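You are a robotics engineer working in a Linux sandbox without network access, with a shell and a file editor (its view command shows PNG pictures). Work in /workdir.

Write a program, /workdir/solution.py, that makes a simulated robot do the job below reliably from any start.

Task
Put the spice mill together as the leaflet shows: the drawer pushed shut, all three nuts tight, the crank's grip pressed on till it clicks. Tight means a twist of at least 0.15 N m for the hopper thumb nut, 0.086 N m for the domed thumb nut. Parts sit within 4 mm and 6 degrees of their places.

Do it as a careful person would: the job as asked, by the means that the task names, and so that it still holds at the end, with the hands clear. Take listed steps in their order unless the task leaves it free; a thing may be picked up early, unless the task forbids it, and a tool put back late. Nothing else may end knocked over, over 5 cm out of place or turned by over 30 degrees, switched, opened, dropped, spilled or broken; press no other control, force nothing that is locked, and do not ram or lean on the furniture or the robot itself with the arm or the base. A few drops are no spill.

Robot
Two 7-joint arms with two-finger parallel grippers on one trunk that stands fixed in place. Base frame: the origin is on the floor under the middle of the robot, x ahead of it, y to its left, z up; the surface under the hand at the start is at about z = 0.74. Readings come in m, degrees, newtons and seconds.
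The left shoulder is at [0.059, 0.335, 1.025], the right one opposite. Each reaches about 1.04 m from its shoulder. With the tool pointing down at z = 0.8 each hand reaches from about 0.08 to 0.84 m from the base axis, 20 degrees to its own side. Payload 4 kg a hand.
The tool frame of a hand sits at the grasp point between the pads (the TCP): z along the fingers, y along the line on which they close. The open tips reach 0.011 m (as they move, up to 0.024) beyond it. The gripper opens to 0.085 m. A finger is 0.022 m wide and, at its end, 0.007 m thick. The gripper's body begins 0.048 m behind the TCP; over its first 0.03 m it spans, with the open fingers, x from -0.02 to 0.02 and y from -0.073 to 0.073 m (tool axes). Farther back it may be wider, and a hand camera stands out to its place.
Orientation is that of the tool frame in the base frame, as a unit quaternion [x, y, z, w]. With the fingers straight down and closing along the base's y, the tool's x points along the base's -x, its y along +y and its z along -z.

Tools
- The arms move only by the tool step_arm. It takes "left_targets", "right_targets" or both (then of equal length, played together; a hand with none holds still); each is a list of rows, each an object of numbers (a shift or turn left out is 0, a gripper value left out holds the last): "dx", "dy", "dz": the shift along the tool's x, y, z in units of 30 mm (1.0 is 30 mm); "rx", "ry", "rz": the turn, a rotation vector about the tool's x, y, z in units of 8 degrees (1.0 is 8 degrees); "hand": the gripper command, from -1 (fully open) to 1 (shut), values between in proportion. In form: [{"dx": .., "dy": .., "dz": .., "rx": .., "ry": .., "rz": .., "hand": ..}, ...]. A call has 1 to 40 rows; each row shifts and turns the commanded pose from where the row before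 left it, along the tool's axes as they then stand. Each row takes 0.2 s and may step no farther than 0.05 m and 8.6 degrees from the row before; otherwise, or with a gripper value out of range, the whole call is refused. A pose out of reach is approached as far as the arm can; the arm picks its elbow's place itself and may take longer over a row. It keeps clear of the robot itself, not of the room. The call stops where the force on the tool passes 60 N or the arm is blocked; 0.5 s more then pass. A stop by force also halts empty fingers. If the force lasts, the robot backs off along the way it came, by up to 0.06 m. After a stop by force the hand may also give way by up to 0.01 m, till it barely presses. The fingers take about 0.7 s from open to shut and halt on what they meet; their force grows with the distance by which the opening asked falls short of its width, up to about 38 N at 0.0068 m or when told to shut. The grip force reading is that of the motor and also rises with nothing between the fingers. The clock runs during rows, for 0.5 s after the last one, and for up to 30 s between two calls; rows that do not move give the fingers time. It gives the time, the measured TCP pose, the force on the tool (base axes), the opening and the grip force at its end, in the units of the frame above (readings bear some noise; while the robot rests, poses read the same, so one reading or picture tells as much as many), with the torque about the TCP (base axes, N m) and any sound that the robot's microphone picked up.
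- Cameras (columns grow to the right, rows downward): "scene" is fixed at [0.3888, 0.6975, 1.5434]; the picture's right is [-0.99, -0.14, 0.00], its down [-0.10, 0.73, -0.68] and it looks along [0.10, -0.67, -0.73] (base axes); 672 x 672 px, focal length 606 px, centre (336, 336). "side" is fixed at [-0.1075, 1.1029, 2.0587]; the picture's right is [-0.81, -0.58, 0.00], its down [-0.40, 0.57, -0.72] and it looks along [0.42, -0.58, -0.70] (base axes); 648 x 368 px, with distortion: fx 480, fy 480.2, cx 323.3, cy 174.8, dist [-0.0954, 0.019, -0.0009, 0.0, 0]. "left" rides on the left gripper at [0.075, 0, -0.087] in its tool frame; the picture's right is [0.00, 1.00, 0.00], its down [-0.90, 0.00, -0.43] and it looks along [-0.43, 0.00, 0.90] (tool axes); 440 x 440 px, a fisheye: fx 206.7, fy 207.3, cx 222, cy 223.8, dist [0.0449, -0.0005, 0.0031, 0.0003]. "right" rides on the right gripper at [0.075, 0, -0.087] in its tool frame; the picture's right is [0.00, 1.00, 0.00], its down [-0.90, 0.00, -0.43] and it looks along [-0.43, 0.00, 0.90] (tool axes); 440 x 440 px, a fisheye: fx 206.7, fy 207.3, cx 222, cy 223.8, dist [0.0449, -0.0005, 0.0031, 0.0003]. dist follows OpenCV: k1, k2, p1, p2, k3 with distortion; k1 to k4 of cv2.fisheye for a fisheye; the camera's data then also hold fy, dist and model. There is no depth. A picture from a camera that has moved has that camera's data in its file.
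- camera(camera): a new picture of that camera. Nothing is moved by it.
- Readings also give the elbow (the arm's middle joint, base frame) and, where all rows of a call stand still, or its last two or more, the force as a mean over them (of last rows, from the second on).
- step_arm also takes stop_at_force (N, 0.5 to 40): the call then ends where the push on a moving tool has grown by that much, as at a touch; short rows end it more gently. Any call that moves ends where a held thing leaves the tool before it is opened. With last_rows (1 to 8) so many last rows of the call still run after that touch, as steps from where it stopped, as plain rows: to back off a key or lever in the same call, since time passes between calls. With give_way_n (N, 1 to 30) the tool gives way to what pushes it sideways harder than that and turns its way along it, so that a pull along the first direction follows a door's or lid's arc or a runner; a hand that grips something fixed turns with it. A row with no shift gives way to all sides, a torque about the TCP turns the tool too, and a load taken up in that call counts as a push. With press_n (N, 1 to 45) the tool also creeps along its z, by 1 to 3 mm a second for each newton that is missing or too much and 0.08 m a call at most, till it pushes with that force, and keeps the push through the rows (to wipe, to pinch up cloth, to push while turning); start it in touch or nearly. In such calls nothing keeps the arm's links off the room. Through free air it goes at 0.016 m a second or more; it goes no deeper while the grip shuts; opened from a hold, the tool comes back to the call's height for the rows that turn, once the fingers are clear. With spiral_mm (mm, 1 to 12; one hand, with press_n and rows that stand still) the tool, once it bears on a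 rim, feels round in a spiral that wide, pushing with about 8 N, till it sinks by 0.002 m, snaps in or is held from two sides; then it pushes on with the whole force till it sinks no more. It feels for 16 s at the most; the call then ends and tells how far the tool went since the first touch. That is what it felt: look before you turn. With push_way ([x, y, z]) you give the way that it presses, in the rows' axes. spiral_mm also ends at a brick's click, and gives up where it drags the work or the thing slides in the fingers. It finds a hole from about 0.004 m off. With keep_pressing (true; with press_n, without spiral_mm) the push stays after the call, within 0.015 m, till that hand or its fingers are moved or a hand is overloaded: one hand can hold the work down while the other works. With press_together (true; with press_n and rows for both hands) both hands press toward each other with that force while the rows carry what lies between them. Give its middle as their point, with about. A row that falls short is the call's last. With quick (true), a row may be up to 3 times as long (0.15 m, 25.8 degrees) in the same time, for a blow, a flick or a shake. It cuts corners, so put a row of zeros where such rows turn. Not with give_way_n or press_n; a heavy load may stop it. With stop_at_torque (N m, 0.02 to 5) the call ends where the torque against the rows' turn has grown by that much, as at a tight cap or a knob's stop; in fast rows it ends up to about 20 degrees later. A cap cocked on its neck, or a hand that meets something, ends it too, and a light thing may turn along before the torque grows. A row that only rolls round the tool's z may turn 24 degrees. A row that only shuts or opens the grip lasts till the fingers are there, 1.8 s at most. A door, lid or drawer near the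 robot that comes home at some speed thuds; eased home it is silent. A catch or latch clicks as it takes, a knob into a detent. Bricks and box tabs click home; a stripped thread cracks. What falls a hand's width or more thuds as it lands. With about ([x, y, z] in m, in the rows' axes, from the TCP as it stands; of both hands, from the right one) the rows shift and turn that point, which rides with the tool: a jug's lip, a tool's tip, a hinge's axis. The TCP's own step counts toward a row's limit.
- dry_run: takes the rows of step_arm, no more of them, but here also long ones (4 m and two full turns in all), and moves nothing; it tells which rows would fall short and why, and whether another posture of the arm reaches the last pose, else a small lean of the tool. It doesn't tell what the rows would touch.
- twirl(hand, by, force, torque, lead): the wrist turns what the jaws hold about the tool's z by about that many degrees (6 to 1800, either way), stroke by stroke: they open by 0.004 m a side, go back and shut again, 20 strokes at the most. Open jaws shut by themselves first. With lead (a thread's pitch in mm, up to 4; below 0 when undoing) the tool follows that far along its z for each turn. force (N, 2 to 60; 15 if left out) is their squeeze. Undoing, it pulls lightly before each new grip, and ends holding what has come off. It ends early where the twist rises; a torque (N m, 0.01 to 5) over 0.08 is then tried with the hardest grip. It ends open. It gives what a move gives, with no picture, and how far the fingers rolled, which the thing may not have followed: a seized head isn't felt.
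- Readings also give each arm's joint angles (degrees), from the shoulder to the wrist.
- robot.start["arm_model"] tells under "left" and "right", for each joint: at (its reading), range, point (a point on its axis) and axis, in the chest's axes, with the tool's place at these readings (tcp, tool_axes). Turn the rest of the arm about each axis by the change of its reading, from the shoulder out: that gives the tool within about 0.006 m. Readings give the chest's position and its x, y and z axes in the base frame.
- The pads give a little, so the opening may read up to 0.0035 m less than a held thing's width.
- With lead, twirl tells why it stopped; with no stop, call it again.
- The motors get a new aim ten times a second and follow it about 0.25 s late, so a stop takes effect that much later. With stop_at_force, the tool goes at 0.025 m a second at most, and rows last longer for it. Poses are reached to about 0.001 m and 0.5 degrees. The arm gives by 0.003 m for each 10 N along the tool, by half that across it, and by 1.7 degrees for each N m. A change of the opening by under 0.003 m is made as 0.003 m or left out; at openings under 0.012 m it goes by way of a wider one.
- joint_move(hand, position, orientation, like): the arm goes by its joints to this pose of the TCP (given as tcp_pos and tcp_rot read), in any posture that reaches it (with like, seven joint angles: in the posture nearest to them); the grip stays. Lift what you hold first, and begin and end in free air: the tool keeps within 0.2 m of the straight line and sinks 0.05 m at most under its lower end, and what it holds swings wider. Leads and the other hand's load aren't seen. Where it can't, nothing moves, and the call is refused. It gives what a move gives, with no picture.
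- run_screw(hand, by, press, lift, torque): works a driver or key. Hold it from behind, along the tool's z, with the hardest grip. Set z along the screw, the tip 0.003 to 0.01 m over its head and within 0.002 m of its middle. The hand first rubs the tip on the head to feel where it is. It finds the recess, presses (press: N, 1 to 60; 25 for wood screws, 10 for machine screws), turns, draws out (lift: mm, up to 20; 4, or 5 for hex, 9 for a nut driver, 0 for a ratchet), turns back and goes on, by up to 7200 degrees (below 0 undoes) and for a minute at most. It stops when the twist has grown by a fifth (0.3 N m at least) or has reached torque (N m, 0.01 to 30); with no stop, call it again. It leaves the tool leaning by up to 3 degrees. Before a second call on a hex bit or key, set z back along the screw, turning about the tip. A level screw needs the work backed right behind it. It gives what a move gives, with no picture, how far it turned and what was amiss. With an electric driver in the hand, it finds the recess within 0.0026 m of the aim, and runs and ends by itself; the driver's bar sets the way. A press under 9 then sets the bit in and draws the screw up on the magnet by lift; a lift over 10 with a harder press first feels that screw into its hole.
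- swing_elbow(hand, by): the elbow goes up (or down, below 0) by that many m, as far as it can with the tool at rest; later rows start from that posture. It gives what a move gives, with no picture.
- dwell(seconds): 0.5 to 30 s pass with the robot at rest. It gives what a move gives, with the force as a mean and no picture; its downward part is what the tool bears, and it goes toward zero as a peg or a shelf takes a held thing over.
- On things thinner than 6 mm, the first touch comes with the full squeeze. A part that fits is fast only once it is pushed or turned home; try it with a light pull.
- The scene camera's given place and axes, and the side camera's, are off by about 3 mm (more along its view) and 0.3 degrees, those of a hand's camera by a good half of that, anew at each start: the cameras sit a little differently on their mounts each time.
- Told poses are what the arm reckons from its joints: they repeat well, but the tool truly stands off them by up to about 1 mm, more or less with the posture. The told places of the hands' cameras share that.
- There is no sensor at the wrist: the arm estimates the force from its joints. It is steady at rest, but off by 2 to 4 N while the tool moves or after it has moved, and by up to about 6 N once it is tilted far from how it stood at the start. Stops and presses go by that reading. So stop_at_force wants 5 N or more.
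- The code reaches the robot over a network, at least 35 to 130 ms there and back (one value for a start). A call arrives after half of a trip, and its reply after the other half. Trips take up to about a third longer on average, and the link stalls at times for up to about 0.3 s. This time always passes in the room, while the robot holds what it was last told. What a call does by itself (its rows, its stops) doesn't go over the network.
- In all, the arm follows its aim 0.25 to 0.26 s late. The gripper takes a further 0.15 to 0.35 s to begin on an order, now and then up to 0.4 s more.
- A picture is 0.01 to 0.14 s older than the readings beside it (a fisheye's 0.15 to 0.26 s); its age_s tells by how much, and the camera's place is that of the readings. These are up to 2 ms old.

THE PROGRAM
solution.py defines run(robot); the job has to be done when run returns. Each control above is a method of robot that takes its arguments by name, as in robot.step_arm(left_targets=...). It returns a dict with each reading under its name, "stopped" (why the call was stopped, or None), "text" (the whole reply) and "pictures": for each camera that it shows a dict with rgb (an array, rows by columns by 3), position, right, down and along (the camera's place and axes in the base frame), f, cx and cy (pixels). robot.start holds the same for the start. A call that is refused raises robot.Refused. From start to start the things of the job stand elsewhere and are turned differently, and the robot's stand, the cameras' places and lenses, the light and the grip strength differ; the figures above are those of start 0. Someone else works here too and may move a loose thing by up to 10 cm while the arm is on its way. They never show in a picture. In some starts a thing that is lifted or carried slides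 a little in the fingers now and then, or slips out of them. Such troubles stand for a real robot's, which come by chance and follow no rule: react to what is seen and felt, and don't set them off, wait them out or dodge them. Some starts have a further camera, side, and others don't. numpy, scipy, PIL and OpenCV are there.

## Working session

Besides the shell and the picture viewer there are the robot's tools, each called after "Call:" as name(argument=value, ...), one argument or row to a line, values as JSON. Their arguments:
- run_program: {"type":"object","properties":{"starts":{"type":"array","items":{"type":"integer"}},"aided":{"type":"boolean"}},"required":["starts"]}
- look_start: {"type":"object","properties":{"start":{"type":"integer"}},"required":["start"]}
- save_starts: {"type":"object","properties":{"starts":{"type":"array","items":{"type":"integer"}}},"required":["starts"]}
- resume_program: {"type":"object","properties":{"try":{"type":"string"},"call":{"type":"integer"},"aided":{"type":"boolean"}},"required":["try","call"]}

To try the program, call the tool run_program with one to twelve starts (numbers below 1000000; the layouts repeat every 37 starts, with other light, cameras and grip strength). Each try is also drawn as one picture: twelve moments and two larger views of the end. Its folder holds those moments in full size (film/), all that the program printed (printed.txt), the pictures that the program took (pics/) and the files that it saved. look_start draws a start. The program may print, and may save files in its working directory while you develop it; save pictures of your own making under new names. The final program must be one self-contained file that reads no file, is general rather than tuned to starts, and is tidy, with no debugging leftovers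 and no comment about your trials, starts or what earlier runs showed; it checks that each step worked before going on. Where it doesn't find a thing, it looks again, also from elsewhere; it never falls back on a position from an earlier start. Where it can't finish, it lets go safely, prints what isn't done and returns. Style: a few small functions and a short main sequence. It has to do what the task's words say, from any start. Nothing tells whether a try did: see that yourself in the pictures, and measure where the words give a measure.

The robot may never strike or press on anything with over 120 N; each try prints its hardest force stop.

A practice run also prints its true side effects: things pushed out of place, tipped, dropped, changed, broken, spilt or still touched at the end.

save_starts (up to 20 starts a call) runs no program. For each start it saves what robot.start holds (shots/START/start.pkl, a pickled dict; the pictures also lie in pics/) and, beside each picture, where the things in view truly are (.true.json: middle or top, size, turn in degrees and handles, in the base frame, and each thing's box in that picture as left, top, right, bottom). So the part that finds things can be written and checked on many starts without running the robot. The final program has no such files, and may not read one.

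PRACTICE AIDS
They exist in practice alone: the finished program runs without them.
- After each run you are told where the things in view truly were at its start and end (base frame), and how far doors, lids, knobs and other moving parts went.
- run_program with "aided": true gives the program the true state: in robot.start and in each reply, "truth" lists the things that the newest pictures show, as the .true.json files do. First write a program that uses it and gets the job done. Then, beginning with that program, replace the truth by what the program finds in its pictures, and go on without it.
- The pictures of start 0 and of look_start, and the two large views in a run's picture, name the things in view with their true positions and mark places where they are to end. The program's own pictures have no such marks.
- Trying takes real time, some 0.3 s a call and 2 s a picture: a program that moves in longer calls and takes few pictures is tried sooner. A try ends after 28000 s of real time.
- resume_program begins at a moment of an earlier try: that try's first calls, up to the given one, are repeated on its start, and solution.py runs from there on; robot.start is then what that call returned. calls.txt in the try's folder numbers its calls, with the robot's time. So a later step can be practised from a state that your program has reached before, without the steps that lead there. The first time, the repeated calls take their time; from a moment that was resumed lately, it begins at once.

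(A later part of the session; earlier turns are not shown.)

```bash
cd /workdir && cat src/c_vision.py src/f_search.py
```

```text
# ---------------------------------------------------------------- pictures

OPPONENT = np.array([[1, 1, 1], [2.4, -2.4, 0], [1.2, 1.2, -2.4]], np.float32).T / 3


class View:
    """A picture of a hand's fisheye camera, with the pose of that camera and of the hand."""

    def __init__(self, picture, pose, tool, opening):
        self.tool = tool
        self.place(pose)
        self.focal, self.centre = np.array([picture["f"], picture["fy"]]), np.array([picture["cx"], picture["cy"]])
        self.bend = np.append(picture["dist"][::-1], 1.0)
        self.rgb = cv2.GaussianBlur(picture["rgb"].astype(np.float32), (0, 0), 0.5)
        self.image = self.rgb @ OPPONENT
        self.tint = -np.diff(np.log(self.rgb + 10), axis=2)
        self.free = np.zeros(self.rgb.shape[:2], np.uint8)
        self.free[4:-4, 4:-4] = 1
        self.free &= cv2.circle(np.zeros_like(self.free), tuple(self.centre.astype(int)), 240, 1, -1)
        for corners in box_corners(hand_boxes(opening)[:7]).astype(float):
            frame = (corners[:, None] + np.linspace(0, 1, 5)[:, None, None, None] * (corners - corners[:, None]))
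            cv2.fillConvexPoly(self.free, cv2.convexHull(self.project(apply(tool, frame.reshape(-1, 3))).astype(np.int32)), 0)

    def place(self, pose):
        self.eye, self.from_base = pose[:3, 3], inv(pose)

    def project(self, points):
        local = apply(self.from_base, points)
        radius = np.hypot(local[..., :1], local[..., 1:2]) + 1e-9
        angle = np.minimum(np.arctan2(radius, local[..., 2:]), 1.6)
        return self.centre + self.focal * local[..., :2] / radius * angle * np.polyval(self.bend, angle ** 2)

    def index(self, pixels):
        index = np.clip(np.rint(pixels).astype(int), 0, np.array(self.free.shape[::-1]) - 1)
        return index[..., 1], index[..., 0]

    def shows(self, pixels):
        return self.free[self.index(pixels)] > 0

    def ridges(self):
        """How clearly an edge runs through each pixel, for each of eight directions."""
        smooth = cv2.GaussianBlur(self.image, (0, 0), 0.6)
        down, right = np.gradient(smooth, axis=(0, 1)) / (smooth[..., :1] + 25)
        slopes = np.array([np.linalg.norm(right * np.cos(a) + down * np.sin(a), axis=2) for a in np.arange(8) * np.pi / 8])
        return np.clip((np.roll(slopes, 4, 0) - slopes) / 0.05 - 0.15, 0, 1).astype(np.float32)

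    def knots(self):
        """Where edges of all directions lie close together, as round a small thing."""
        return np.sort([cv2.GaussianBlur(ridge, (0, 0), 5) for ridge in self.ridges], 0)[:4].mean(0)

    def sees(self, points, others=()):
        seen = self.shows(self.project(points))
        for other, place in others:
            if seen.any():
                seen[seen] = ~other.hides(apply(inv(place), points[seen]), apply(inv(place), self.eye))
        return seen

    def tints(self, points, others=()):
        return self.tint[self.index(self.project(points[self.sees(points, others)]))]

    def sample(self, image, pixels):
        pixels = pixels.astype(np.float32)
        return cv2.remap(image, pixels[..., 0], pixels[..., 1], cv2.INTER_CUBIC, borderMode=cv2.BORDER_REPLICATE)

    def outline(self, shape, pose):
        return shape.outline(apply(inv(pose), self.eye))

    def edges(self, shape, pose, others=()):
        """The edge points of a shape, in its own frame, that this picture should show."""
        edges = self.outline(shape, pose)
        return edges[self.sees(apply(pose, edges[:, 0]), others)]

    def probe(self, edges, pose, reach):
        """For each edge point: its pixel, its normal, and the offset and contrast of the nearest edge across it."""
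        pixels = self.project(apply(pose, edges[:, 0]))
        along = unit(self.project(apply(pose, edges[:, 0] + 0.1 * edges[:, 1])) - pixels)
        normal = along @ [[0, 1], [-1, 0]]
        offsets = np.arange(-reach - 1, reach + 1.1, 0.5)
        line = pixels[:, None] + offsets[:, None] * normal[:, None]
        before, middle, after = (self.sample(self.image, line + k * along[:, None]) for k in (-1, 0, 1))
        level = middle[:, 1:-1, 0] + 25
        across = np.linalg.norm((before + middle + after)[:, 2:] - (before + middle + after)[:, :-2], axis=2) / 3
        slope = across / level
        left, peak, right = across[:, :-2], across[:, 1:-1], across[:, 2:]
        contrast = (slope - np.linalg.norm(after - before, axis=2)[:, 1:-1] / 2 / level)[:, 1:-1]
        merit = np.sqrt(np.clip(contrast, 0, 0.15)) * np.exp(-(offsets[2:-2] / reach) ** 2)
        merit *= (peak >= left) & (peak > right)
        best = np.arange(len(edges)), merit.argmax(1)
        fine = 0.25 * (left - right)[best] / np.minimum((left + right - 2 * peak)[best], -1e-6)
        return pixels, normal, offsets[2:-2][best[1]] + np.clip(fine, -0.5, 0.5), contrast[best] * (merit[best] > 0)


def nudged(pose, step, pivot):
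    """The pose turned about pivot and shifted, by a step given in the base frame."""
    return shift(*pivot + step[:3]) @ turn(step[3:], 1) @ shift(*-pivot) @ pose


def fit(shape, pose, views, slack, others=(), reaches=(5, 4, 3, 2, 2, 1.5), frame=None):
    """Draws a shape onto the edges in the views; slack is how far it may shift along and turn about the frame's axes."""
    frame = shift(*pose[:3, 3]) if frame is None else frame
    axes, pivot = np.kron(np.eye(2), frame[:3, :3]), frame[:3, 3]
    prior, total = axes @ np.diag(1 / np.square(slack)) @ axes.T, np.zeros(6)
    for count, reach in enumerate(reaches):
        if count % 3 == 0:
            outlines = [(view, view.edges(shape, pose, others)) for view in views]
        rows, gaps, weights = [np.zeros((0, 6))], [[]], [[]]
        for view, edges in outlines:
            if len(edges):
                pixels, normal, offset, contrast = view.probe(edges, pose, reach)
                points = apply(pose, edges[:, 0])
                pull = np.sum((view.project(points + 0.1 * np.eye(3)[:, None]) - pixels) * normal, 2).T / 0.1
                rows.append(np.hstack([pull, np.radians(np.cross(points - pivot, pull))]))
                gaps.append(offset)
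                weights.append(np.clip(contrast / 0.06 - 0.15, 0, 1))
        rows, gaps, weights, step = np.vstack(rows), np.concatenate(gaps), np.concatenate(weights), np.zeros(6)
        for width in (reach, reach / 2, reach / 3, reach / 3):
            trust = weights / (1 + ((gaps - rows @ step) / width) ** 2) ** 2 / width ** 2 / 4
            step = np.linalg.solve(rows.T * trust @ rows + prior, rows.T * trust @ gaps - prior @ total)
        pose, pivot, total = nudged(pose, step, pivot), pivot + step[:3], total + step
    return pose


def support(shape, pose, views, others=()):
    """The share of the shape's edges that the views show, and the number of edge points tested."""
    found = [[]]
    for view in views:
        edges = view.edges(shape, pose, others)
        if len(edges):
            _, _, offset, contrast = view.probe(edges, pose, 1.5)
            found.append(np.clip(contrast / 0.05 - 0.15, 0, 1) * np.exp(-(offset / 1.1) ** 2))
    found = np.concatenate(found)
    return found.sum() / (len(found) + 5), len(found)


def scan(shape, pose, views, offsets):
    """Roughly how well the views show the shape when it is shifted by each of the offsets."""
    found, tested = 0, 0
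    for view in views:
        edges = shape.sketch(tuple(np.rint(5 * unit(apply(inv(pose), view.eye) - shape.middle))))
        points = apply(pose, edges[:, 0])
        along = view.project(apply(pose, edges[:, 0] + edges[:, 1])) - view.project(points)
        direction = np.rint(heading(along.T) / 22.5).astype(int) % 8
        index = view.index(view.project(points + offsets[:, None]))
        found = found + np.mean(view.ridges[(direction, *index)] * view.free[index], 1)
        tested = tested + np.mean(view.free[index], 1)
    return found / (tested + 0.3)


# ---------------------------------------------------------------- finding things in pictures

PLAIN = 0.6  # a match with this much credit leaves no doubt
DRAWER_BODY = Shape(Box((-46, 46), (-52, 52), (0, 43)), spacing=10, cell=2)


def enough(thing):
    """The credit that a match needs; steel stands out less than wood and brass."""
    return 0.38 if thing.tint is GREY else 0.46


def find_sheet(thing, guesses, views, span, step):
    """Finds the board or the leaflet within span of one of the guesses."""
    offsets, scored = grid(*[np.arange(-span, span + 1, step)] * 2), []
    for pose in guesses:
        scores = scan(thing.shape, pose, views, offsets)
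        scored.append((scores.max(), shift(*offsets[scores.argmax()]) @ pose))
    scored.sort(key=first, reverse=True)
    poses = [fit(thing.shape, pose, views, [8, 8, 0.01, 0.01, 0.01, 2]) for _, pose in scored[:10]]
    score, pose = max(((support(thing.shape, pose, views)[0], pose) for pose in poses), key=first)
    if score < 0.2:
        raise Trouble(f"the {thing.name} was not found")
    thing.pose = pose


def find_board(bench, views):
    middles = grid(np.arange(420, 750, 90), np.arange(-100, 300, 90)) + TABLE_TOP * Z
    find_sheet(bench.board, [shift(*p) @ turn(Z, yaw) for p in middles for yaw in range(-12, 13, 2)], views, 42, 7)


def find_leaflet(bench, views):
    guesses = [bench.board.pose @ shift(*p) @ turn(Z, yaw) @ turn(Y, 36)
               for p in grid((215, 275), range(-210, 160, 60)) for yaw in range(-14, 15, 2)]
    find_sheet(bench.leaflet, guesses, views, 30, 5)


def colour_cast(bench, views):
    """The tint in which the views show the grey board."""
    points = apply(bench.board.pose, grid(range(-150, 151, 20), range(-280, 281, 20)) + 12 * Z)
    return np.median(np.concatenate([view.tints(points) for view in views]), 0)


def likeness(thing, tint):
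    return np.exp(-np.sum(((tint - thing.tint) / (0.17, 0.25 + thing.tint[1] / 5)) ** 4, -1))


def likely_spots(bench, thing, views):
    """Where the views agree on the thing's colour or, for a grey thing, on a knot of edges; the best first."""
    xs, ys = np.arange(-260, 300, 4), np.arange(-500, 470, 4)
    points = apply(bench.board.pose, grid(xs, ys))
    points[:, 2] = np.minimum(bench.ground(points), BOARD_TOP) + thing.core[2]
    hiders = [(other.shape, other.pose) for other in bench.standing(thing) if other.radius > 30]
    total, count = 0, 0
    for view in views:
        index = view.index(view.project(points))
        sign = likeness(thing, view.tint) * (5 * view.knots if thing.radius < 30 else 1)
        weight = view.sees(points, hiders) * unit(view.eye - points)[:, 2] ** 2
        total, count = total + weight * np.log(sign[index] + 0.05), count + weight
    signs = np.exp((total - 0.6) / (count + 0.2)) * (apply(inv(bench.leaflet.pose), points - thing.core)[:, 0] < 5)
    signs *= np.abs(points[:, 1]) < 500
    for other in bench.standing(thing):
        signs *= np.linalg.norm(points - apply(other.pose, other.core), axis=1) > 1.2 * other.radius
    signs *= bench.obstacles(thing, bench.board, bench.leaflet).query(points, distance_upper_bound=20)[0] > 8
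    signs = cv2.GaussianBlur(signs.reshape(len(xs), -1), (0, 0), thing.radius ** 1.3 / 20)
    peaks = np.flatnonzero((signs == ndimage.maximum_filter(signs, thing.radius // 2)) & (signs > 0.06))
    return points[peaks[np.argsort(-signs.flat[peaks])]][:7 if thing.tint is GREY else 4]


def ways_to_lie(bench, thing, spot):
    """The poses that the thing may have with its core at spot, also tipped over the board's edge."""
    local = apply(inv(bench.board.pose), spot)[:2]
    axis = np.argmax(np.abs(local) - (165, 300))
    hinge = np.cross(Z, bench.board.pose[:3, axis]) * np.sign(local[axis])
    at_edge = abs(abs(local[axis]) - (165, 300)[axis]) < thing.radius + 12
    step = np.clip(350 / np.abs(thing.shape.high).max(), 6, 20)
    for tip, tilt in itertools.product(np.array([0, 0.5, 1])[:3 if at_edge else 1] * min(30, 800 / thing.radius), thing.tilts):
        for yaw in np.arange(0, 360 if tilt % 180 else thing.period or 1, step):
            yield shift(*spot) @ turn(hinge, tip) @ turn(Z, yaw) @ turn(Y, tilt) @ shift(*-thing.core)


def nearest_views(bench, thing, spot, views, count=4):
    points = spot + grid(*[(-thing.radius, 0, thing.radius)] * 2)
    hiders = bench.hiders(thing, shift(*spot))
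    worth = [view.sees(points, hiders).mean() / np.linalg.norm(view.eye - spot) for view in views]
    return [views[k] for k in np.argsort(worth)[::-1][:count] if worth[k] > 0.3 * max(worth)]


def credit(bench, thing, pose, views):
    """How well edges and colour bear out that the thing has this pose. Glare can wash out the colour of the case."""
    hiders, body = bench.hiders(thing, pose), apply(pose, 0.85 * thing.shape.skin[::7] + 0.15 * thing.shape.middle)
    tints = np.concatenate([view.tints(body, hiders) for view in views])
    colour = likeness(thing, np.median(tints, 0)) if len(tints) else 0
    return support(thing.shape, pose, views, hiders)[0] * max(colour, 0.9 * (thing is bench.case))


def match(bench, thing, spot, views, tries=5):
    """The pose of the thing near spot that the views bear out best, with its credit."""
    views, scored = nearest_views(bench, thing, spot, views), []
    if not views:
        return 0, None
    narrow = grid(*[np.linspace(-1, 1, 13 if thing.radius > 30 else 9) * (5 + thing.radius / 3)] * 2)
    for pose in ways_to_lie(bench, thing, spot):
        offsets = narrow if thing.period or tilt_of(pose) > 1 else grid(*[np.arange(-24, 25, 2)] * 2)
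        points = apply(pose, thing.shape.edges[::len(thing.shape.edges) // 80 + 1, 0])
        offsets[:, 2] = np.max(bench.ground(points + offsets[:, None], -1.5) - points[:, 2], 1)
        scores = scan(thing.shape, pose, views[:3], offsets)
        scored.append((scores.max(), shift(*offsets[scores.argmax()]) @ pose))
    scored.sort(key=first, reverse=True)
    starts = [bench.resting(thing, pose) for _, pose in scored[:tries]]
    score, pose = best_fit(bench, thing, starts + [starts[0] @ turn(X, 1.5)], views, (3, 3, 2, 2, 1.5, 1.5))
    in_sight = max(len(view.edges(thing.shape, pose, bench.hiders(thing, pose))) / (len(view.outline(thing.shape, pose)) + 1) for view in views)
    return score * min(1, in_sight / 0.75), pose


def best_fit(bench, thing, starts, views, reaches):
    """The best of the fits from these starts, with its credit. What stands level on its foot or head stays level."""
    fits = []
    for pose in starts:
        level = is_level(pose)
        slack = [4, 4, 0.01, 0.01, 0.01, 4 if thing.period else 0.01] if level else [4, 4, 0.7, 2, 2, 5]
        pose = fit(thing.shape, pose, views, slack, bench.hiders(thing, pose), reaches)
        if not level and tilt_of(pose) < (2 if thing.period else 6):
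            fits.append(best_fit(bench, thing, [bench.resting(thing, upright(pose))], views, reaches))
        else:
            afloat = abs(bench.resting(thing, pose)[2, 3] - pose[2, 3]) > 1.5
            fits.append((credit(bench, thing, pose, views) + (0.04 if level else -0.04 * afloat), pose))
    return max(fits, key=first)


def confirm(bench, thing, views, needed=None):
    """Refines the pose of a thing that should be about where it was; tells whether it is there."""
    offsets = grid(*[np.arange(-24, 25, 2)] * 2)
    shifted = shift(*offsets[scan(thing.shape, thing.pose, views, offsets).argmax()]) @ thing.pose
    starts = [thing.pose, shifted] + [bench.resting(thing, thing.pose)] * (not is_level(thing.pose))
    score, pose = best_fit(bench, thing, starts, views, (5, 4, 3, 2, 2, 1.5))
    if score > (needed or enough(thing)):
        bench.put(thing, pose)
    return thing.pose is pose


def knob_sign(bench, drawer, pose, views):
    """How much brass the views show where the drawer's knob would be."""
    points = apply(pose, list(itertools.product((-4, 0, 4), (-63, -66, -69), (27, 30))))
    tints = np.concatenate([view.tints(points, [(DRAWER_BODY, pose), *bench.hiders(drawer, pose)]) for view in views])
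    return (np.sum(tints[:, 1] > 0.55) + 3) / (len(tints) + 10)


def adopt(bench, thing, score, pose, views):
    """Notes a match if it is good enough, after settling which way round the thing stands."""
    if score > enough(thing) and thing is bench.case:
        _, pose = best_fit(bench, thing, [pose, pose @ turn(Z, 90)], nearest_views(bench, thing, pose[:3, 3], views), (3, 2, 1.5))
    if score > enough(thing) and thing.name == "drawer":
        pose = max(pose, pose @ turn(Z, 180), key=lambda pose: knob_sign(bench, thing, pose, views))
    bench.put(thing, pose if score > enough(thing) else None)


def search(bench, thing, spots, views):
    """Looks for a thing at the spots; gives the poses that call for a closer look, if it is not plainly at any."""
    found = sorted([match(bench, thing, spot, views) for spot in spots], key=first, reverse=True)
    score, pose = found[0] if found else (0, None)
    adopt(bench, thing, score, pose, views)
    if thing is bench.case or (score > PLAIN and (thing.radius > 12 or tilt_of(pose) < 1 and bench.ground(pose[:3, 3], -25) > TABLE_TOP)):
        return []
    return [pose for other, pose in found[:3] if other > max(0.25, score - 0.12)]
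```

```bash
cd /workdir && cat src/g_plan.py src/h_skills.py
```

```text
# ---------------------------------------------------------------- planning

SPARE_OPENING = 14


def effort(arm, thing, pose, hold, without=()):
    """How awkward it is for the arm to take or leave the thing at this pose; inf where it cannot."""
    bench, tool, opening = arm.bench, pose @ hold.pose, hold.width + SPARE_OPENING
    if not (arm.spans(tool) and arm.spans(shift(z=50) @ tool)
            and min(bench.headroom(tool, hold.width), bench.headroom(tool, opening)) > 0.7):
        return np.inf
    points = bench.obstacles(thing, bench.board, *bench.riders(thing), *without).data
    gap = min(hand_gap(shift(z=height) @ tool, opening, points) for height in (0, 25, 50))
    joints = arm.solve(tool) if gap > 2.5 else None
    if joints is None or arm.solve(shift(z=50) @ tool) is None:
        return np.inf
    return (joints[6] / 100) ** 2 + (joints[4] / 80) ** 2 + max(0, 30 - joints[3]) / 15 + 12 / min(gap, 15) + unease(tool, hold)


def unease(tool, hold):
    """Leaning hands and short lines of touch make a hold less sure."""
    return ((180 - tilt_of(tool)) / 30) ** 2 + 10 * tool[2, 1] ** 2 + 30 / hold.length


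def easiest(arm, thing, poses, hold, without=()):
    return min(((effort(arm, thing, pose, hold, without), pose) for pose in poses), key=first)


def grasps(bench, thing, holds):
    """The cost, arm, hold and pose (one that looks the same) of each way to take the thing; the surest come first."""
    options = [(unease(tool, hold), hold, pose) for pose, hold in itertools.product(thing.alike(thing.pose), holds)
               if (tool := pose @ hold.pose)[2, 2] < -0.53 and abs(tool[2, 1]) < 0.45]
    for (_, hold, pose), arm in itertools.product(sorted(options, key=first), bench.arms):
        cost = effort(arm, thing, pose, hold)
        if cost < np.inf:
            yield cost, arm, hold, pose


def plan_mounting(bench, thing, goals):
    """The arm, hold, pose and goal for taking an upright thing straight to one of the goals; or None."""
    plans = [(np.inf,)]
    for arm, hold in itertools.product(bench.arms, thing.holds[:None if thing is bench.case else 1 + thing.period // 360]):
        taking, pose = easiest(arm, thing, thing.alike(thing.pose), hold)
        if taking < np.inf:
            leaving, goal = easiest(arm, thing, goals, hold, [bench.case, *bench.riders(bench.case)])
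            blind = thing.name == "drawer" and hold.pose[1, 0] > 0
            plans.append((taking + 2 * leaving + 4 * blind, arm, hold, pose, goal))
    return min(plans, key=first)[1:] or None


def in_the_way(site, points, margin=0):
    """Which points lie where the case stands, and which where the drawer is brought up to it."""
    x, y, _ = np.transpose(apply(inv(site), points))
    return np.maximum(abs(x), abs(y)) < 72 + margin, (abs(x) < 60 + margin) & (y < -60) & (y > -215 - margin)


def free_spots(bench, thing):
    """Places on the board to set a thing down; first those that are roomy, near and in reach of both arms."""
    spots = apply(bench.board.pose, grid(range(-140, 141, 14), range(-275, 276, 14)) + 12 * Z)
    free = bench.obstacles(thing, bench.board).query(spots + 10 * Z)[0] - thing.radius
    edge = cloud(((bench.board.shape, tuple(bench.board.pose.ravel())),)).query(spots)[0] - thing.radius
    stretch = np.max([arm.stretch(spots + (WRIST + 60) * Z) for arm in bench.arms], 0)
    cost = (np.maximum(0, stretch - 660) / 25 + np.maximum(0, 60 - free) / 10 + np.maximum(0, 30 - edge) / 10
            + np.linalg.norm(spots - thing.pose[:3, 3], axis=1) / 300)
    usable = (free > 15) & (edge > 10)
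    if bench.site is not None and thing is not bench.case:
        usable &= ~in_the_way(bench.site, spots, thing.elbowroom + 4)[0] & ~in_the_way(bench.site, spots, thing.radius + 10)[1]
    return spots[usable][np.argsort(cost[usable])]


@functools.cache
def holds_to_leave(thing, tilt):
    """The holds in which the thing can be set down at this tilt, each with its unease there."""
    rest = turn(Y, tilt)
    floor = apply(rest, thing.shape.edges[:, 0])[:, 2].min()
    return {hold: unease(tool, hold) for hold in thing.holds if (tool := rest @ hold.pose)[2, 2] < -0.53
            and apply(tool, box_corners(hand_boxes(hold.width)))[..., 2].min() > floor + 0.7}


def is_progress(bench, thing, pose):
    """Whether the thing can go on from this pose: to its seat if it is upright, else to stand upright."""
    site = bench.case.pose if bench.site is None else bench.site
    if bench.site is not None and np.any(in_the_way(site, apply(pose, thing.shape.skin), 4)):
        return False
    with supposing({thing: pose, bench.case: site}):
        if tilt_of(pose) < 1:
            return plan_mounting(bench, thing, [site @ seat for seat in thing.seats[::1 + len(thing.seats) // 8]]) is not None
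        holds = [hold for hold in holds_to_leave(thing, 0) if (pose @ hold.pose)[2, 2] < -0.6]
        return any(effort(arm, thing, pose, hold) < np.inf for hold in holds[::1 + len(holds) // 7] for arm in bench.arms)


def resting_place(arm, thing, hold, tilt, spots, onward=True):
    """A pose at this tilt, on the first of the spots that suits, in which the arm can leave the thing; or None."""
    bench = arm.bench
    for spot in spots:
        poses = [bench.resting(thing, around @ turn(Y, tilt) @ shift(*-thing.core)) for around in all_round(shift(*spot), 20)]
        options = [(effort(arm, thing, pose, hold), pose) for pose in poses if arm.spans(pose @ hold.pose) and bench.room(thing, pose) > 10]
        for cost, pose in sorted(options, key=first):
            if cost < np.inf and (not onward or is_progress(bench, thing, pose)):
                return pose
    return None


def plan_move(bench, thing):
    """The arm, hold, pose and goal for taking a thing to a free spot, upright or else on its side; or None."""
    spots = free_spots(bench, thing)
    for tilt in thing.tilts[:2]:
        holds, best = holds_to_leave(thing, tilt), {}
        for _, arm, hold, pose in sorted(itertools.islice(grasps(bench, thing, holds), 120), key=lambda way: way[0] + holds[way[2]]):
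            best.setdefault((arm, hold), pose)
        for some, count in ((spots[:12:4], 12), (spots[12::len(spots) // 25 + 1], 6)):
            for (arm, hold), pose in list(best.items())[:count]:
                goal = resting_place(arm, thing, hold, tilt, some)
                if goal is not None:
                    return arm, hold, pose, goal
    return None


def plan_push(bench, out):
    """An arm that can push the drawer home from so far out, and the pose of its shut hand at the end; or None twice."""
    case, points = bench.case.pose, bench.obstacles(bench.things["drawer"]).data
    arms = sorted(bench.arms, key=lambda arm: arm.aim is arm.home)
    for slant, lean, side, arm in itertools.product((0, 18, -18, 32, -32), (20, 8, 35), (1, -1), arms):
        home = (case @ shift(0, -76, 31.5) @ turn(Y, slant) @ shift(z=-2.5) @ turn(X, lean) @ turn(Z, 90 * side) @ DOWN
                @ shift(11 * side, 0, -18))
        way = [shift(*case[:3, :3] @ (0, -y, z)) @ home for y, z in ((0, 0), (out + 12, 0), (out + 12, 50))]
        if all(arm.solve(tool) is not None and hand_gap(tool, 0, points) > 3 for tool in way):
            return arm, home
    return None, None


def plan_steadying(bench, crank):
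    """The cost, arm and pose for keeping the crank's end between the fingers while the other hand is on the nut."""
    points, plans = bench.obstacles(*bench.riders(bench.case)).data, [(np.inf, None, None)]
    for arm, lean in itertools.product(bench.arms, (60, 48, 72)):
        tool = crank @ shift(CRANK_PIN) @ turn(Y, lean) @ turn(Z, 180) @ DOWN @ shift(z=8 - tip_reach(22))
        joints = [arm.solve(tool @ shift(z=-back)) for back in (0, 35)]
        if (all(angles is not None for angles in joints) and hand_gap(tool @ shift(z=-35), 40, points) > 15
                and arm.partner.spans(shift(*crank[:3, 3] + 90 * Z) @ DOWN)):
            plans.append((abs(joints[0][4]) / 100 + abs(joints[0][6]) / 200 - arm.side * crank[1, 0] + abs(lean - 60) / 8, arm, tool))
    return min(plans, key=first)


def plan_crank(bench):
    """The cost and seat of a crank that can be steadied; best toward a corner, where a press will not tip the mill."""
    return min(((plan_steadying(bench, bench.case.pose @ seat)[0] + abs(wrap(heading(seat[:3, 0]) - 45, 90)) / 20, seat)
                for seat in all_round(shift(z=DECK + CRANK_SEAT))), key=first)


def possible_sites(bench):
    """The cost of each pose for the case, the pose, the parts that have to make way, and those that crowd it."""
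    case, drawer = bench.case, bench.things["drawer"]
    skins = {thing: apply(thing.pose, thing.shape.skin[::5]) for thing in bench.standing(case)}
    skins[bench.board] = skins[bench.board][skins[bench.board][:, 2] > BOARD_TOP + 1]
    cores = {part: (apply(part.pose, part.core), part.elbowroom) for part in bench.parts if part in skins}
    marks = np.array([[0, 0, 190], [STUD, STUD, 130], [-STUD, -STUD, 130], [0, -185, 100]]) + WRIST * Z
    spots = grid(range(-90, 91, 15), range(-210, 211, 15)) + 12 * Z
    for site in [case.pose] + [site for spot in spots for site in all_round(bench.board.pose @ shift(*spot))]:
        stretch = np.array([arm.stretch(apply(site, marks)) for arm in bench.arms])
        reached, moved = (stretch > 330) & (stretch < 715), site is not case.pose
        if reached[:, 0].all() and reached.any(0).all() and np.all(np.abs(apply(inv(bench.board.pose), site[:3, 3])[:2]) < (115, 250)):
            near, blockers = [part for part in cores if in_the_way(site, *cores[part])[0]], []
            for thing, skin in skins.items():
                under, before = in_the_way(site, skin, 44 if thing is bench.leaflet else 4)
                if ((under.any() or thing in near) and (moved or thing is bench.leaflet)) or (before.any() and thing is not drawer):
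                    blockers.append(thing)
            cost = sum(1 + thing.radius / 40 for thing in blockers) + (~reached).sum(0) @ [0, 0.2, 0.2, 0.3]
            cost += moved * (1.5 + np.linalg.norm(site[:3, 3] - case.pose[:3, 3]) / 200 + abs(rotvec(site @ inv(case.pose))[2]) / 300)
            if bench.board not in blockers and bench.leaflet not in blockers:
                yield cost + max(0, stretch[:, 0].max() - 660) / 100, site, blockers, near


def plan_site(bench):
    """Where the case is to stand so that the hands reach it and the drawer can go in; and the parts in the way."""
    case, drawer = bench.case, bench.things["drawer"]
    can_take = functools.cache(lambda thing: any(grasps(bench, thing, thing.holds)))
    for _, site, blockers, near in sorted(possible_sites(bench), key=first):
        if all(map(can_take, blockers + near)):
            with supposing(dict.fromkeys(blockers)):
                if site is not case.pose and not plan_mounting(bench, case, [site]):
                    continue
                with supposing({case: site}):
                    if plan_crank(bench)[0] < np.inf and any(effort(arm, drawer, site @ drawer.seats[0], hold, [case]) < np.inf
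                                                             for arm in bench.arms for hold in drawer.holds[:2]):
                        return site, blockers
    raise Trouble("there is no room for the case")


# ---------------------------------------------------------------- looking round

def take_turn(arm, opening):
    if not arm.partner.busy:
        arm.partner.park()
    arm.set_fingers(opening)


def tour(arm, spots):
    """The views from above the spots."""
    take_turn(arm, FULL_OPENING)
    views, lowest = [], arm.bench.obstacles(arm.bench.leaflet).data[:, 2].max() + 50
    for x, y, z in spots:
        goal = shift(x, y, max(z, lowest)) @ turn(Z, 90 * arm.side) @ DOWN @ shift(-75)
        goal[1, 3] = np.clip(goal[1, 3], -430, 430)
        nearer = (shift(-back) @ goal for back in range(0, 400, 15))
        arm.go(next((pose for pose in nearer if arm.solve(pose) is not None), goal))
        views.append(arm.look())
    return views


def tour_board(arm, aside=0):
    spots = [(x + aside, (y + aside) * arm.side - 10, 165) for x, y in ((-85, 275), (125, 275), (125, 90), (-85, 90))]
    return tour(arm, apply(arm.bench.board.pose, spots))


def find_furniture(bench, aside):
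    """Finds the board and the leaflet, tunes the cameras, and gives the close views of the board."""
    views = {arm: [] for arm in bench.arms}
    for arm in bench.arms:
        arm.set_fingers(FULL_OPENING)
        views[arm].append(arm.look())
    for arm in bench.arms:
        arm.settle(arm.home, arm.solve(arm.home))
    for arm in bench.arms:
        views[arm] += tour(arm, [(540 + aside, 80 + 110 * arm.side, 1050)])
    find_board(bench, sum(views.values(), []))
    for arm in bench.arms:
        views[arm] += tour_board(arm, aside)
        arm.calibrate(views[arm])
        cast = colour_cast(bench, views[arm])
        arm.cast += cast
        for view in views[arm]:
            view.tint -= cast
    bench.board.pose = fit(bench.board.shape, bench.board.pose, sum(views.values(), []), [8, 8, 0.01, 0.01, 0.01, 2])
    find_leaflet(bench, sum(views.values(), []))
    return [view for some in views.values() for view in some[1:]]


def peek(bench, points, eyes):
    """A view of the points, past the fingers, from one of the eyes, the earlier ones preferred; or None."""
    options = []
    for (rank, eye), lean, yaw in itertools.product(enumerate(eyes), (0, 20, 40), range(0, 360, 30)):
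        rays = unit(points - eye)
        tool = shift(*eye) @ turn(unit(np.cross(rays.mean(0), Z)), lean) @ turn(Z, yaw) @ DOWN @ shift(*-CAMERA_MOUNT[:3, 3])
        askew = np.degrees(np.arccos(rays @ (tool @ CAMERA_MOUNT)[:3, 2])).max()
        if askew < 48 and hand_gap(tool, FULL_OPENING, np.concatenate([eye + far * rays for far in range(50, 141, 6)])) > 3:
            options += [(rank + (askew + lean) / 25 + 0.5 * (arm.aim is arm.home), arm, tool)
                        for arm in bench.arms if arm.spans(tool)]
    for _, arm, tool in sorted(options, key=first):
        if bench.clearance(tool, FULL_OPENING) > 22 and arm.solve(tool) is not None:
            take_turn(arm, FULL_OPENING)
            arm.go(tool)
            return arm.look()
    return None


def peek_round(bench, spot):
    """Close views of a spot from up to three sides."""
    points = spot + grid(*[(-20, 0, 20)] * 2)
    views = [peek(bench, points, [spot + apply(turn(Z, side + aside), (far, 0, high))
                                  for far, high in ((70, 130), (110, 170)) for aside in (0, 30, -30)])
             for side in (90, 180, 270)]
    return [view for view in views if view]


def look_closer(bench, thing, poses, views):
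    """Decides from close views at which of the poses, if any, the thing is."""
    found, taken = [(0, None)], np.array([apply(other.pose, other.core) for other in bench.standing(thing)])
    for pose in poses:
        thing.pose, spot = pose, apply(pose, thing.core)
        if np.linalg.norm(taken - spot, axis=1).min() < 12:
            continue
        views = views + peek_round(bench, spot)
        found.append(match(bench, thing, spot, views, 12))
        if found[-1][0] > PLAIN:
            break
    adopt(bench, thing, *max(found, key=first), views)


def survey(bench):
    """Looks the table over: is all where it was, and where is what is missing?"""
    aside, case = next(bench.asides), bench.case
    if bench.leaflet.pose is None:
        views = find_furniture(bench, aside)
    else:
        views = [view for arm in bench.arms for view in tour_board(arm, aside)]
        find_sheet(bench.board, [bench.board.pose], views, 42, 7)
    before = {thing: thing.pose for thing in (case, *bench.parts) if thing.seat is None}
    for thing, pose in before.items():
        if pose is not None and not confirm(bench, thing, nearest_views(bench, thing, pose[:3, 3], views), PLAIN):
            bench.put(thing, None)
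    doubts = {}
    for thing, pose in before.items():
        if thing.pose is None:
            spots = [*likely_spots(bench, thing, views), *([] if pose is None else [apply(pose, thing.core)])]
            doubts[thing] = search(bench, thing, spots, views)
        if case.pose is None:
            bench.put(case, before[case])
            raise Trouble("the case was not found")
        if thing is case and pose is not None:  # from above, its sides look much alike
            bench.put(case, max(all_round(case.pose, 90), key=lambda turned: turned[:3, 0] @ pose[:3, 0]))
    for thing, poses in doubts.items():
        if poses:
            look_closer(bench, thing, poses, views)


# ---------------------------------------------------------------- taking and leaving things

DITHER = [(0.42 * np.sqrt(k) * np.cos(2.4 * k), 0.42 * np.sqrt(k) * np.sin(2.4 * k)) for k in range(30)]


def sight(arm, thing, views=()):
    """Looks at a thing from where the hand is, to learn just where it stands."""
    views = [*views, arm.look()]
    if arm.held:
        refit(arm, views[-1])
    if not confirm(arm.bench, thing, views):
        thing.seat = thing.seat if thing.turned else None
        raise Trouble(f"the {thing.name} is not where it was")
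    return views


def refit(arm, view, lifted=True):
    """Corrects how the load sits in the hand; once lifted it can only sink, and swing about the line between the pads."""
    thing, before = arm.held, view.tool @ arm.in_hand
    pads = shift(*apply(view.tool, (tip_reach(arm.opening) - 6) * Z)) @ turn(Z, heading(view.tool[:3, 1]) - 90)
    lever = apply(inv(pads) @ before, thing.shape.middle)[0]
    slack = [0.1, 0.01, 2, 0.01, 0.2 + abs(lever) / 10, 0.01] if lifted else [1, 0.2, 0.01, 0.01, 0.01, 0.01]
    slips = [(0, 0), *itertools.product((2, 5), {0, np.clip(round(lever / 20), -1, 1) * 5})][:None if lifted else 1]
    poses = [fit(thing.shape, pads @ shift(z=-sink) @ turn(Y, swing) @ inv(pads) @ before, [view], slack, (), (3, 2, 2, 1.5), pads)
             for sink, swing in slips]
    arm.in_hand = inv(view.tool) @ max(poses, key=lambda pose: support(thing.shape, pose, [view])[0] + 0.05 * (pose is poses[0]))
    arm.check_load()


def reseat(bench, part, views):
    """Learns from the views just how a mounted part sits in the case."""
    pose = fit(part.shape, part.pose, views, [2, 2, 0.01, 0.01, 0.01, 3 if part.period else 0.01],
               bench.hiders(part, part.pose), (3, 2, 2, 1.5))
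    part.pose, part.seat = pose, inv(bench.case.pose) @ pose


def come_down(arm, thing, hold):
    """Brings the open hand round a thing, by sight."""
    take_turn(arm, hold.width + SPARE_OPENING)
    arm.go(shift(z=50) @ thing.pose @ hold.pose)
    before, views = thing.pose, sight(arm, thing)
    if np.linalg.norm(thing.pose[:3, 3] - before[:3, 3]) > 6 and effort(arm, thing, thing.pose, hold) == np.inf:
        raise Trouble(f"the {thing.name} has moved")
    arm.line(shift(z=22) @ thing.pose @ hold.pose, 12)
    sight(arm, thing, views)
    tool = thing.pose @ hold.pose
    tool = shift(z=max(0, 0.7 - arm.bench.headroom(tool, hold.width))) @ tool
    if not arm.line(tool, 5, stop_at_force=7):
        raise Trouble(f"the fingers met something at the {thing.name}")
    arm.settle(tool)


def pick(arm, thing, hold, pose):
    arm.bench.put(thing, pose)
    come_down(arm, thing, hold)
    arm.set_fingers(0)
    if not max(2, hold.width - 5) < arm.opening < hold.width + 3:
        raise Trouble(f"the fingers did not close on the {thing.name}")
    arm.held, arm.hold, arm.in_hand = thing, hold, inv(arm.pose) @ thing.pose
    arm.in_hand[1, 3] = inv(hold.pose)[1, 3]
    refit(arm, arm.look(), lifted=False)
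    arm.rise(15, 5)
    refit(arm, arm.look())


def put_down(arm, goal):
    """Leaves the load at goal and looks how it has come to stand."""
    bench, thing = arm.bench, arm.held
    arm.go(shift(z=14) @ goal @ inv(arm.in_hand), 12)
    refit(arm, arm.look())
    arm.line(shift(z=5) @ goal @ inv(arm.in_hand), 5)
    arm.line(shift(z=-1) @ goal @ inv(arm.in_hand), 2, stop_at_force=5)
    arm.release()
    arm.withdraw()
    bench.put(thing, goal)
    sight(arm, thing)


def with_neighbours(bench, thing):
    """The thing and then the loose parts close to it."""
    gaps = [(np.linalg.norm(apply(part.pose, part.shape.skin) - apply(thing.pose, thing.core), axis=1).min(), part)
            for part in bench.parts if part is not thing and part.pose is not None and part.seat is None]
    return [thing] + [part for gap, part in sorted(gaps, key=first) if gap < thing.radius + 60]


def set_aside(bench, wanted):
    """Takes a thing to a free spot; where the hand cannot get at it, it takes a neighbour away instead."""
    for thing in with_neighbours(bench, wanted):
        plan = plan_move(bench, thing)
        if plan:
            arm, hold, pose, goal = plan
            pick(arm, thing, hold, pose)
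            return put_down(arm, goal)
    raise Trouble(f"there is no way to take hold of the {wanted.name}")


def fetch(bench, thing):
    """Picks a part up for one of its seats, after standing it up within reach if need be; gives the arm and the seat."""
    if thing.pose is None:
        raise Trouble(f"the {thing.name} was not found")
    for _ in range(6):
        plan = tilt_of(thing.pose) < 2.5 and plan_mounting(bench, thing, [bench.case.pose @ seat for seat in thing.seats])
        if plan:
            arm, hold, pose, goal = plan
            pick(arm, thing, hold, pose)
            return arm, inv(bench.case.pose) @ goal
        set_aside(bench, thing)
    raise Trouble(f"the {thing.name} could not be made ready")


def sink(arm, seat, feel):
    """Lets the load down, with feel in a spiral wherever it is held up; gives how far over its seat it stays."""
    def height():
        return (inv(arm.bench.case.pose @ seat) @ arm.load)[2, 3]

    before = np.inf
    while 2.5 < height() < before - 1.5:
        arm.rise(-2 - height(), 2, stop_at_force=5)
        before = height()
        if feel and before > 2.5:
            arm.follow([arm.aim] * 3, press_n=8, spiral_mm=3)
    return height()


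def lower(arm, seat):
    """Brings the load to its seat by sight and feel; gives the seat. A spiral would only turn the crank under the grip."""
    bench, thing, crank = arm.bench, arm.held, arm.bench.things["crank"]
    on_crank, height = thing.name == "grip", thing.entry + 1

    def over(x, y, z):
        return bench.case.pose @ shift(x, y, z) @ seat @ inv(arm.in_hand)

    arm.go(over(0, 0, thing.entry + 30), 12)
    sight(arm, bench.case)
    arm.line(over(0, 0, thing.entry + 5), 10)
    for x, y in DITHER[:None if on_crank else 6]:
        views = sight(arm, bench.case)
        if on_crank:
            reseat(bench, crank, views)
            seat = shift(*apply(crank.seat, (CRANK_PIN, 0, 7)) - seat[:3, 3]) @ seat
        arm.settle(over(x, y, height + 2))
        height = sink(arm, seat, not on_crank)
        if height < 2.5:
            return seat
        arm.rise(5)
    arm.rise(thing.entry + 10 - height, 5)
    raise Trouble(f"the {thing.name} did not go down on its seat")


def leave(arm, seat):
    """Lets go of a mounted part and looks that it stays on its seat."""
    bench, thing = arm.bench, arm.held
    arm.release()
    thing.seat = seat
    arm.rise(50, 10)
    if best_fit(bench, thing, [bench.case.pose @ seat], sight(arm, bench.case), (3, 2, 1.5))[0] < 0.15:
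        thing.seat = thing.pose = None
        raise Trouble(f"the {thing.name} is not on its seat")


def look_on_seat(bench, thing):
    """A part that is nowhere on the table may have dropped on its seat."""
    pose = bench.case.pose @ thing.seats[0]
    views = peek_round(bench, apply(pose, thing.core))
    if views and confirm(bench, bench.case, views) and best_fit(bench, thing, [pose], views, (3, 2, 1.5))[0] > 0.46:
        thing.pose, thing.seat = pose, thing.seats[0]


def mount(bench, thing):
    if thing.pose is None:
        look_on_seat(bench, thing)
    if thing.seat is None:
        arm, seat = fetch(bench, thing)
        leave(arm, lower(arm, seat))


def let_go(bench):
    """Frees both hands: a load is set down, fingers are opened and drawn back."""
    for arm in sorted(bench.arms, key=lambda arm: tilt_of(arm.pose), reverse=True):
        if arm.held:
            arm.rise(30, 10)
            thing, hold = arm.held, dataclasses.replace(arm.hold, pose=inv(arm.in_hand))
            spots = free_spots(bench, thing)[:60:4]
            goals = (resting_place(arm, thing, hold, tilt, spots, onward)
                     for onward in (thing is not bench.case, False) for tilt in thing.tilts)
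            put_down(arm, next((goal for goal in goals if goal is not None), bench.resting(thing, thing.pose)))
        elif arm.aim is not arm.home:
            arm.set_fingers(min(FULL_OPENING, arm.opening + 10))
            arm.withdraw()
```

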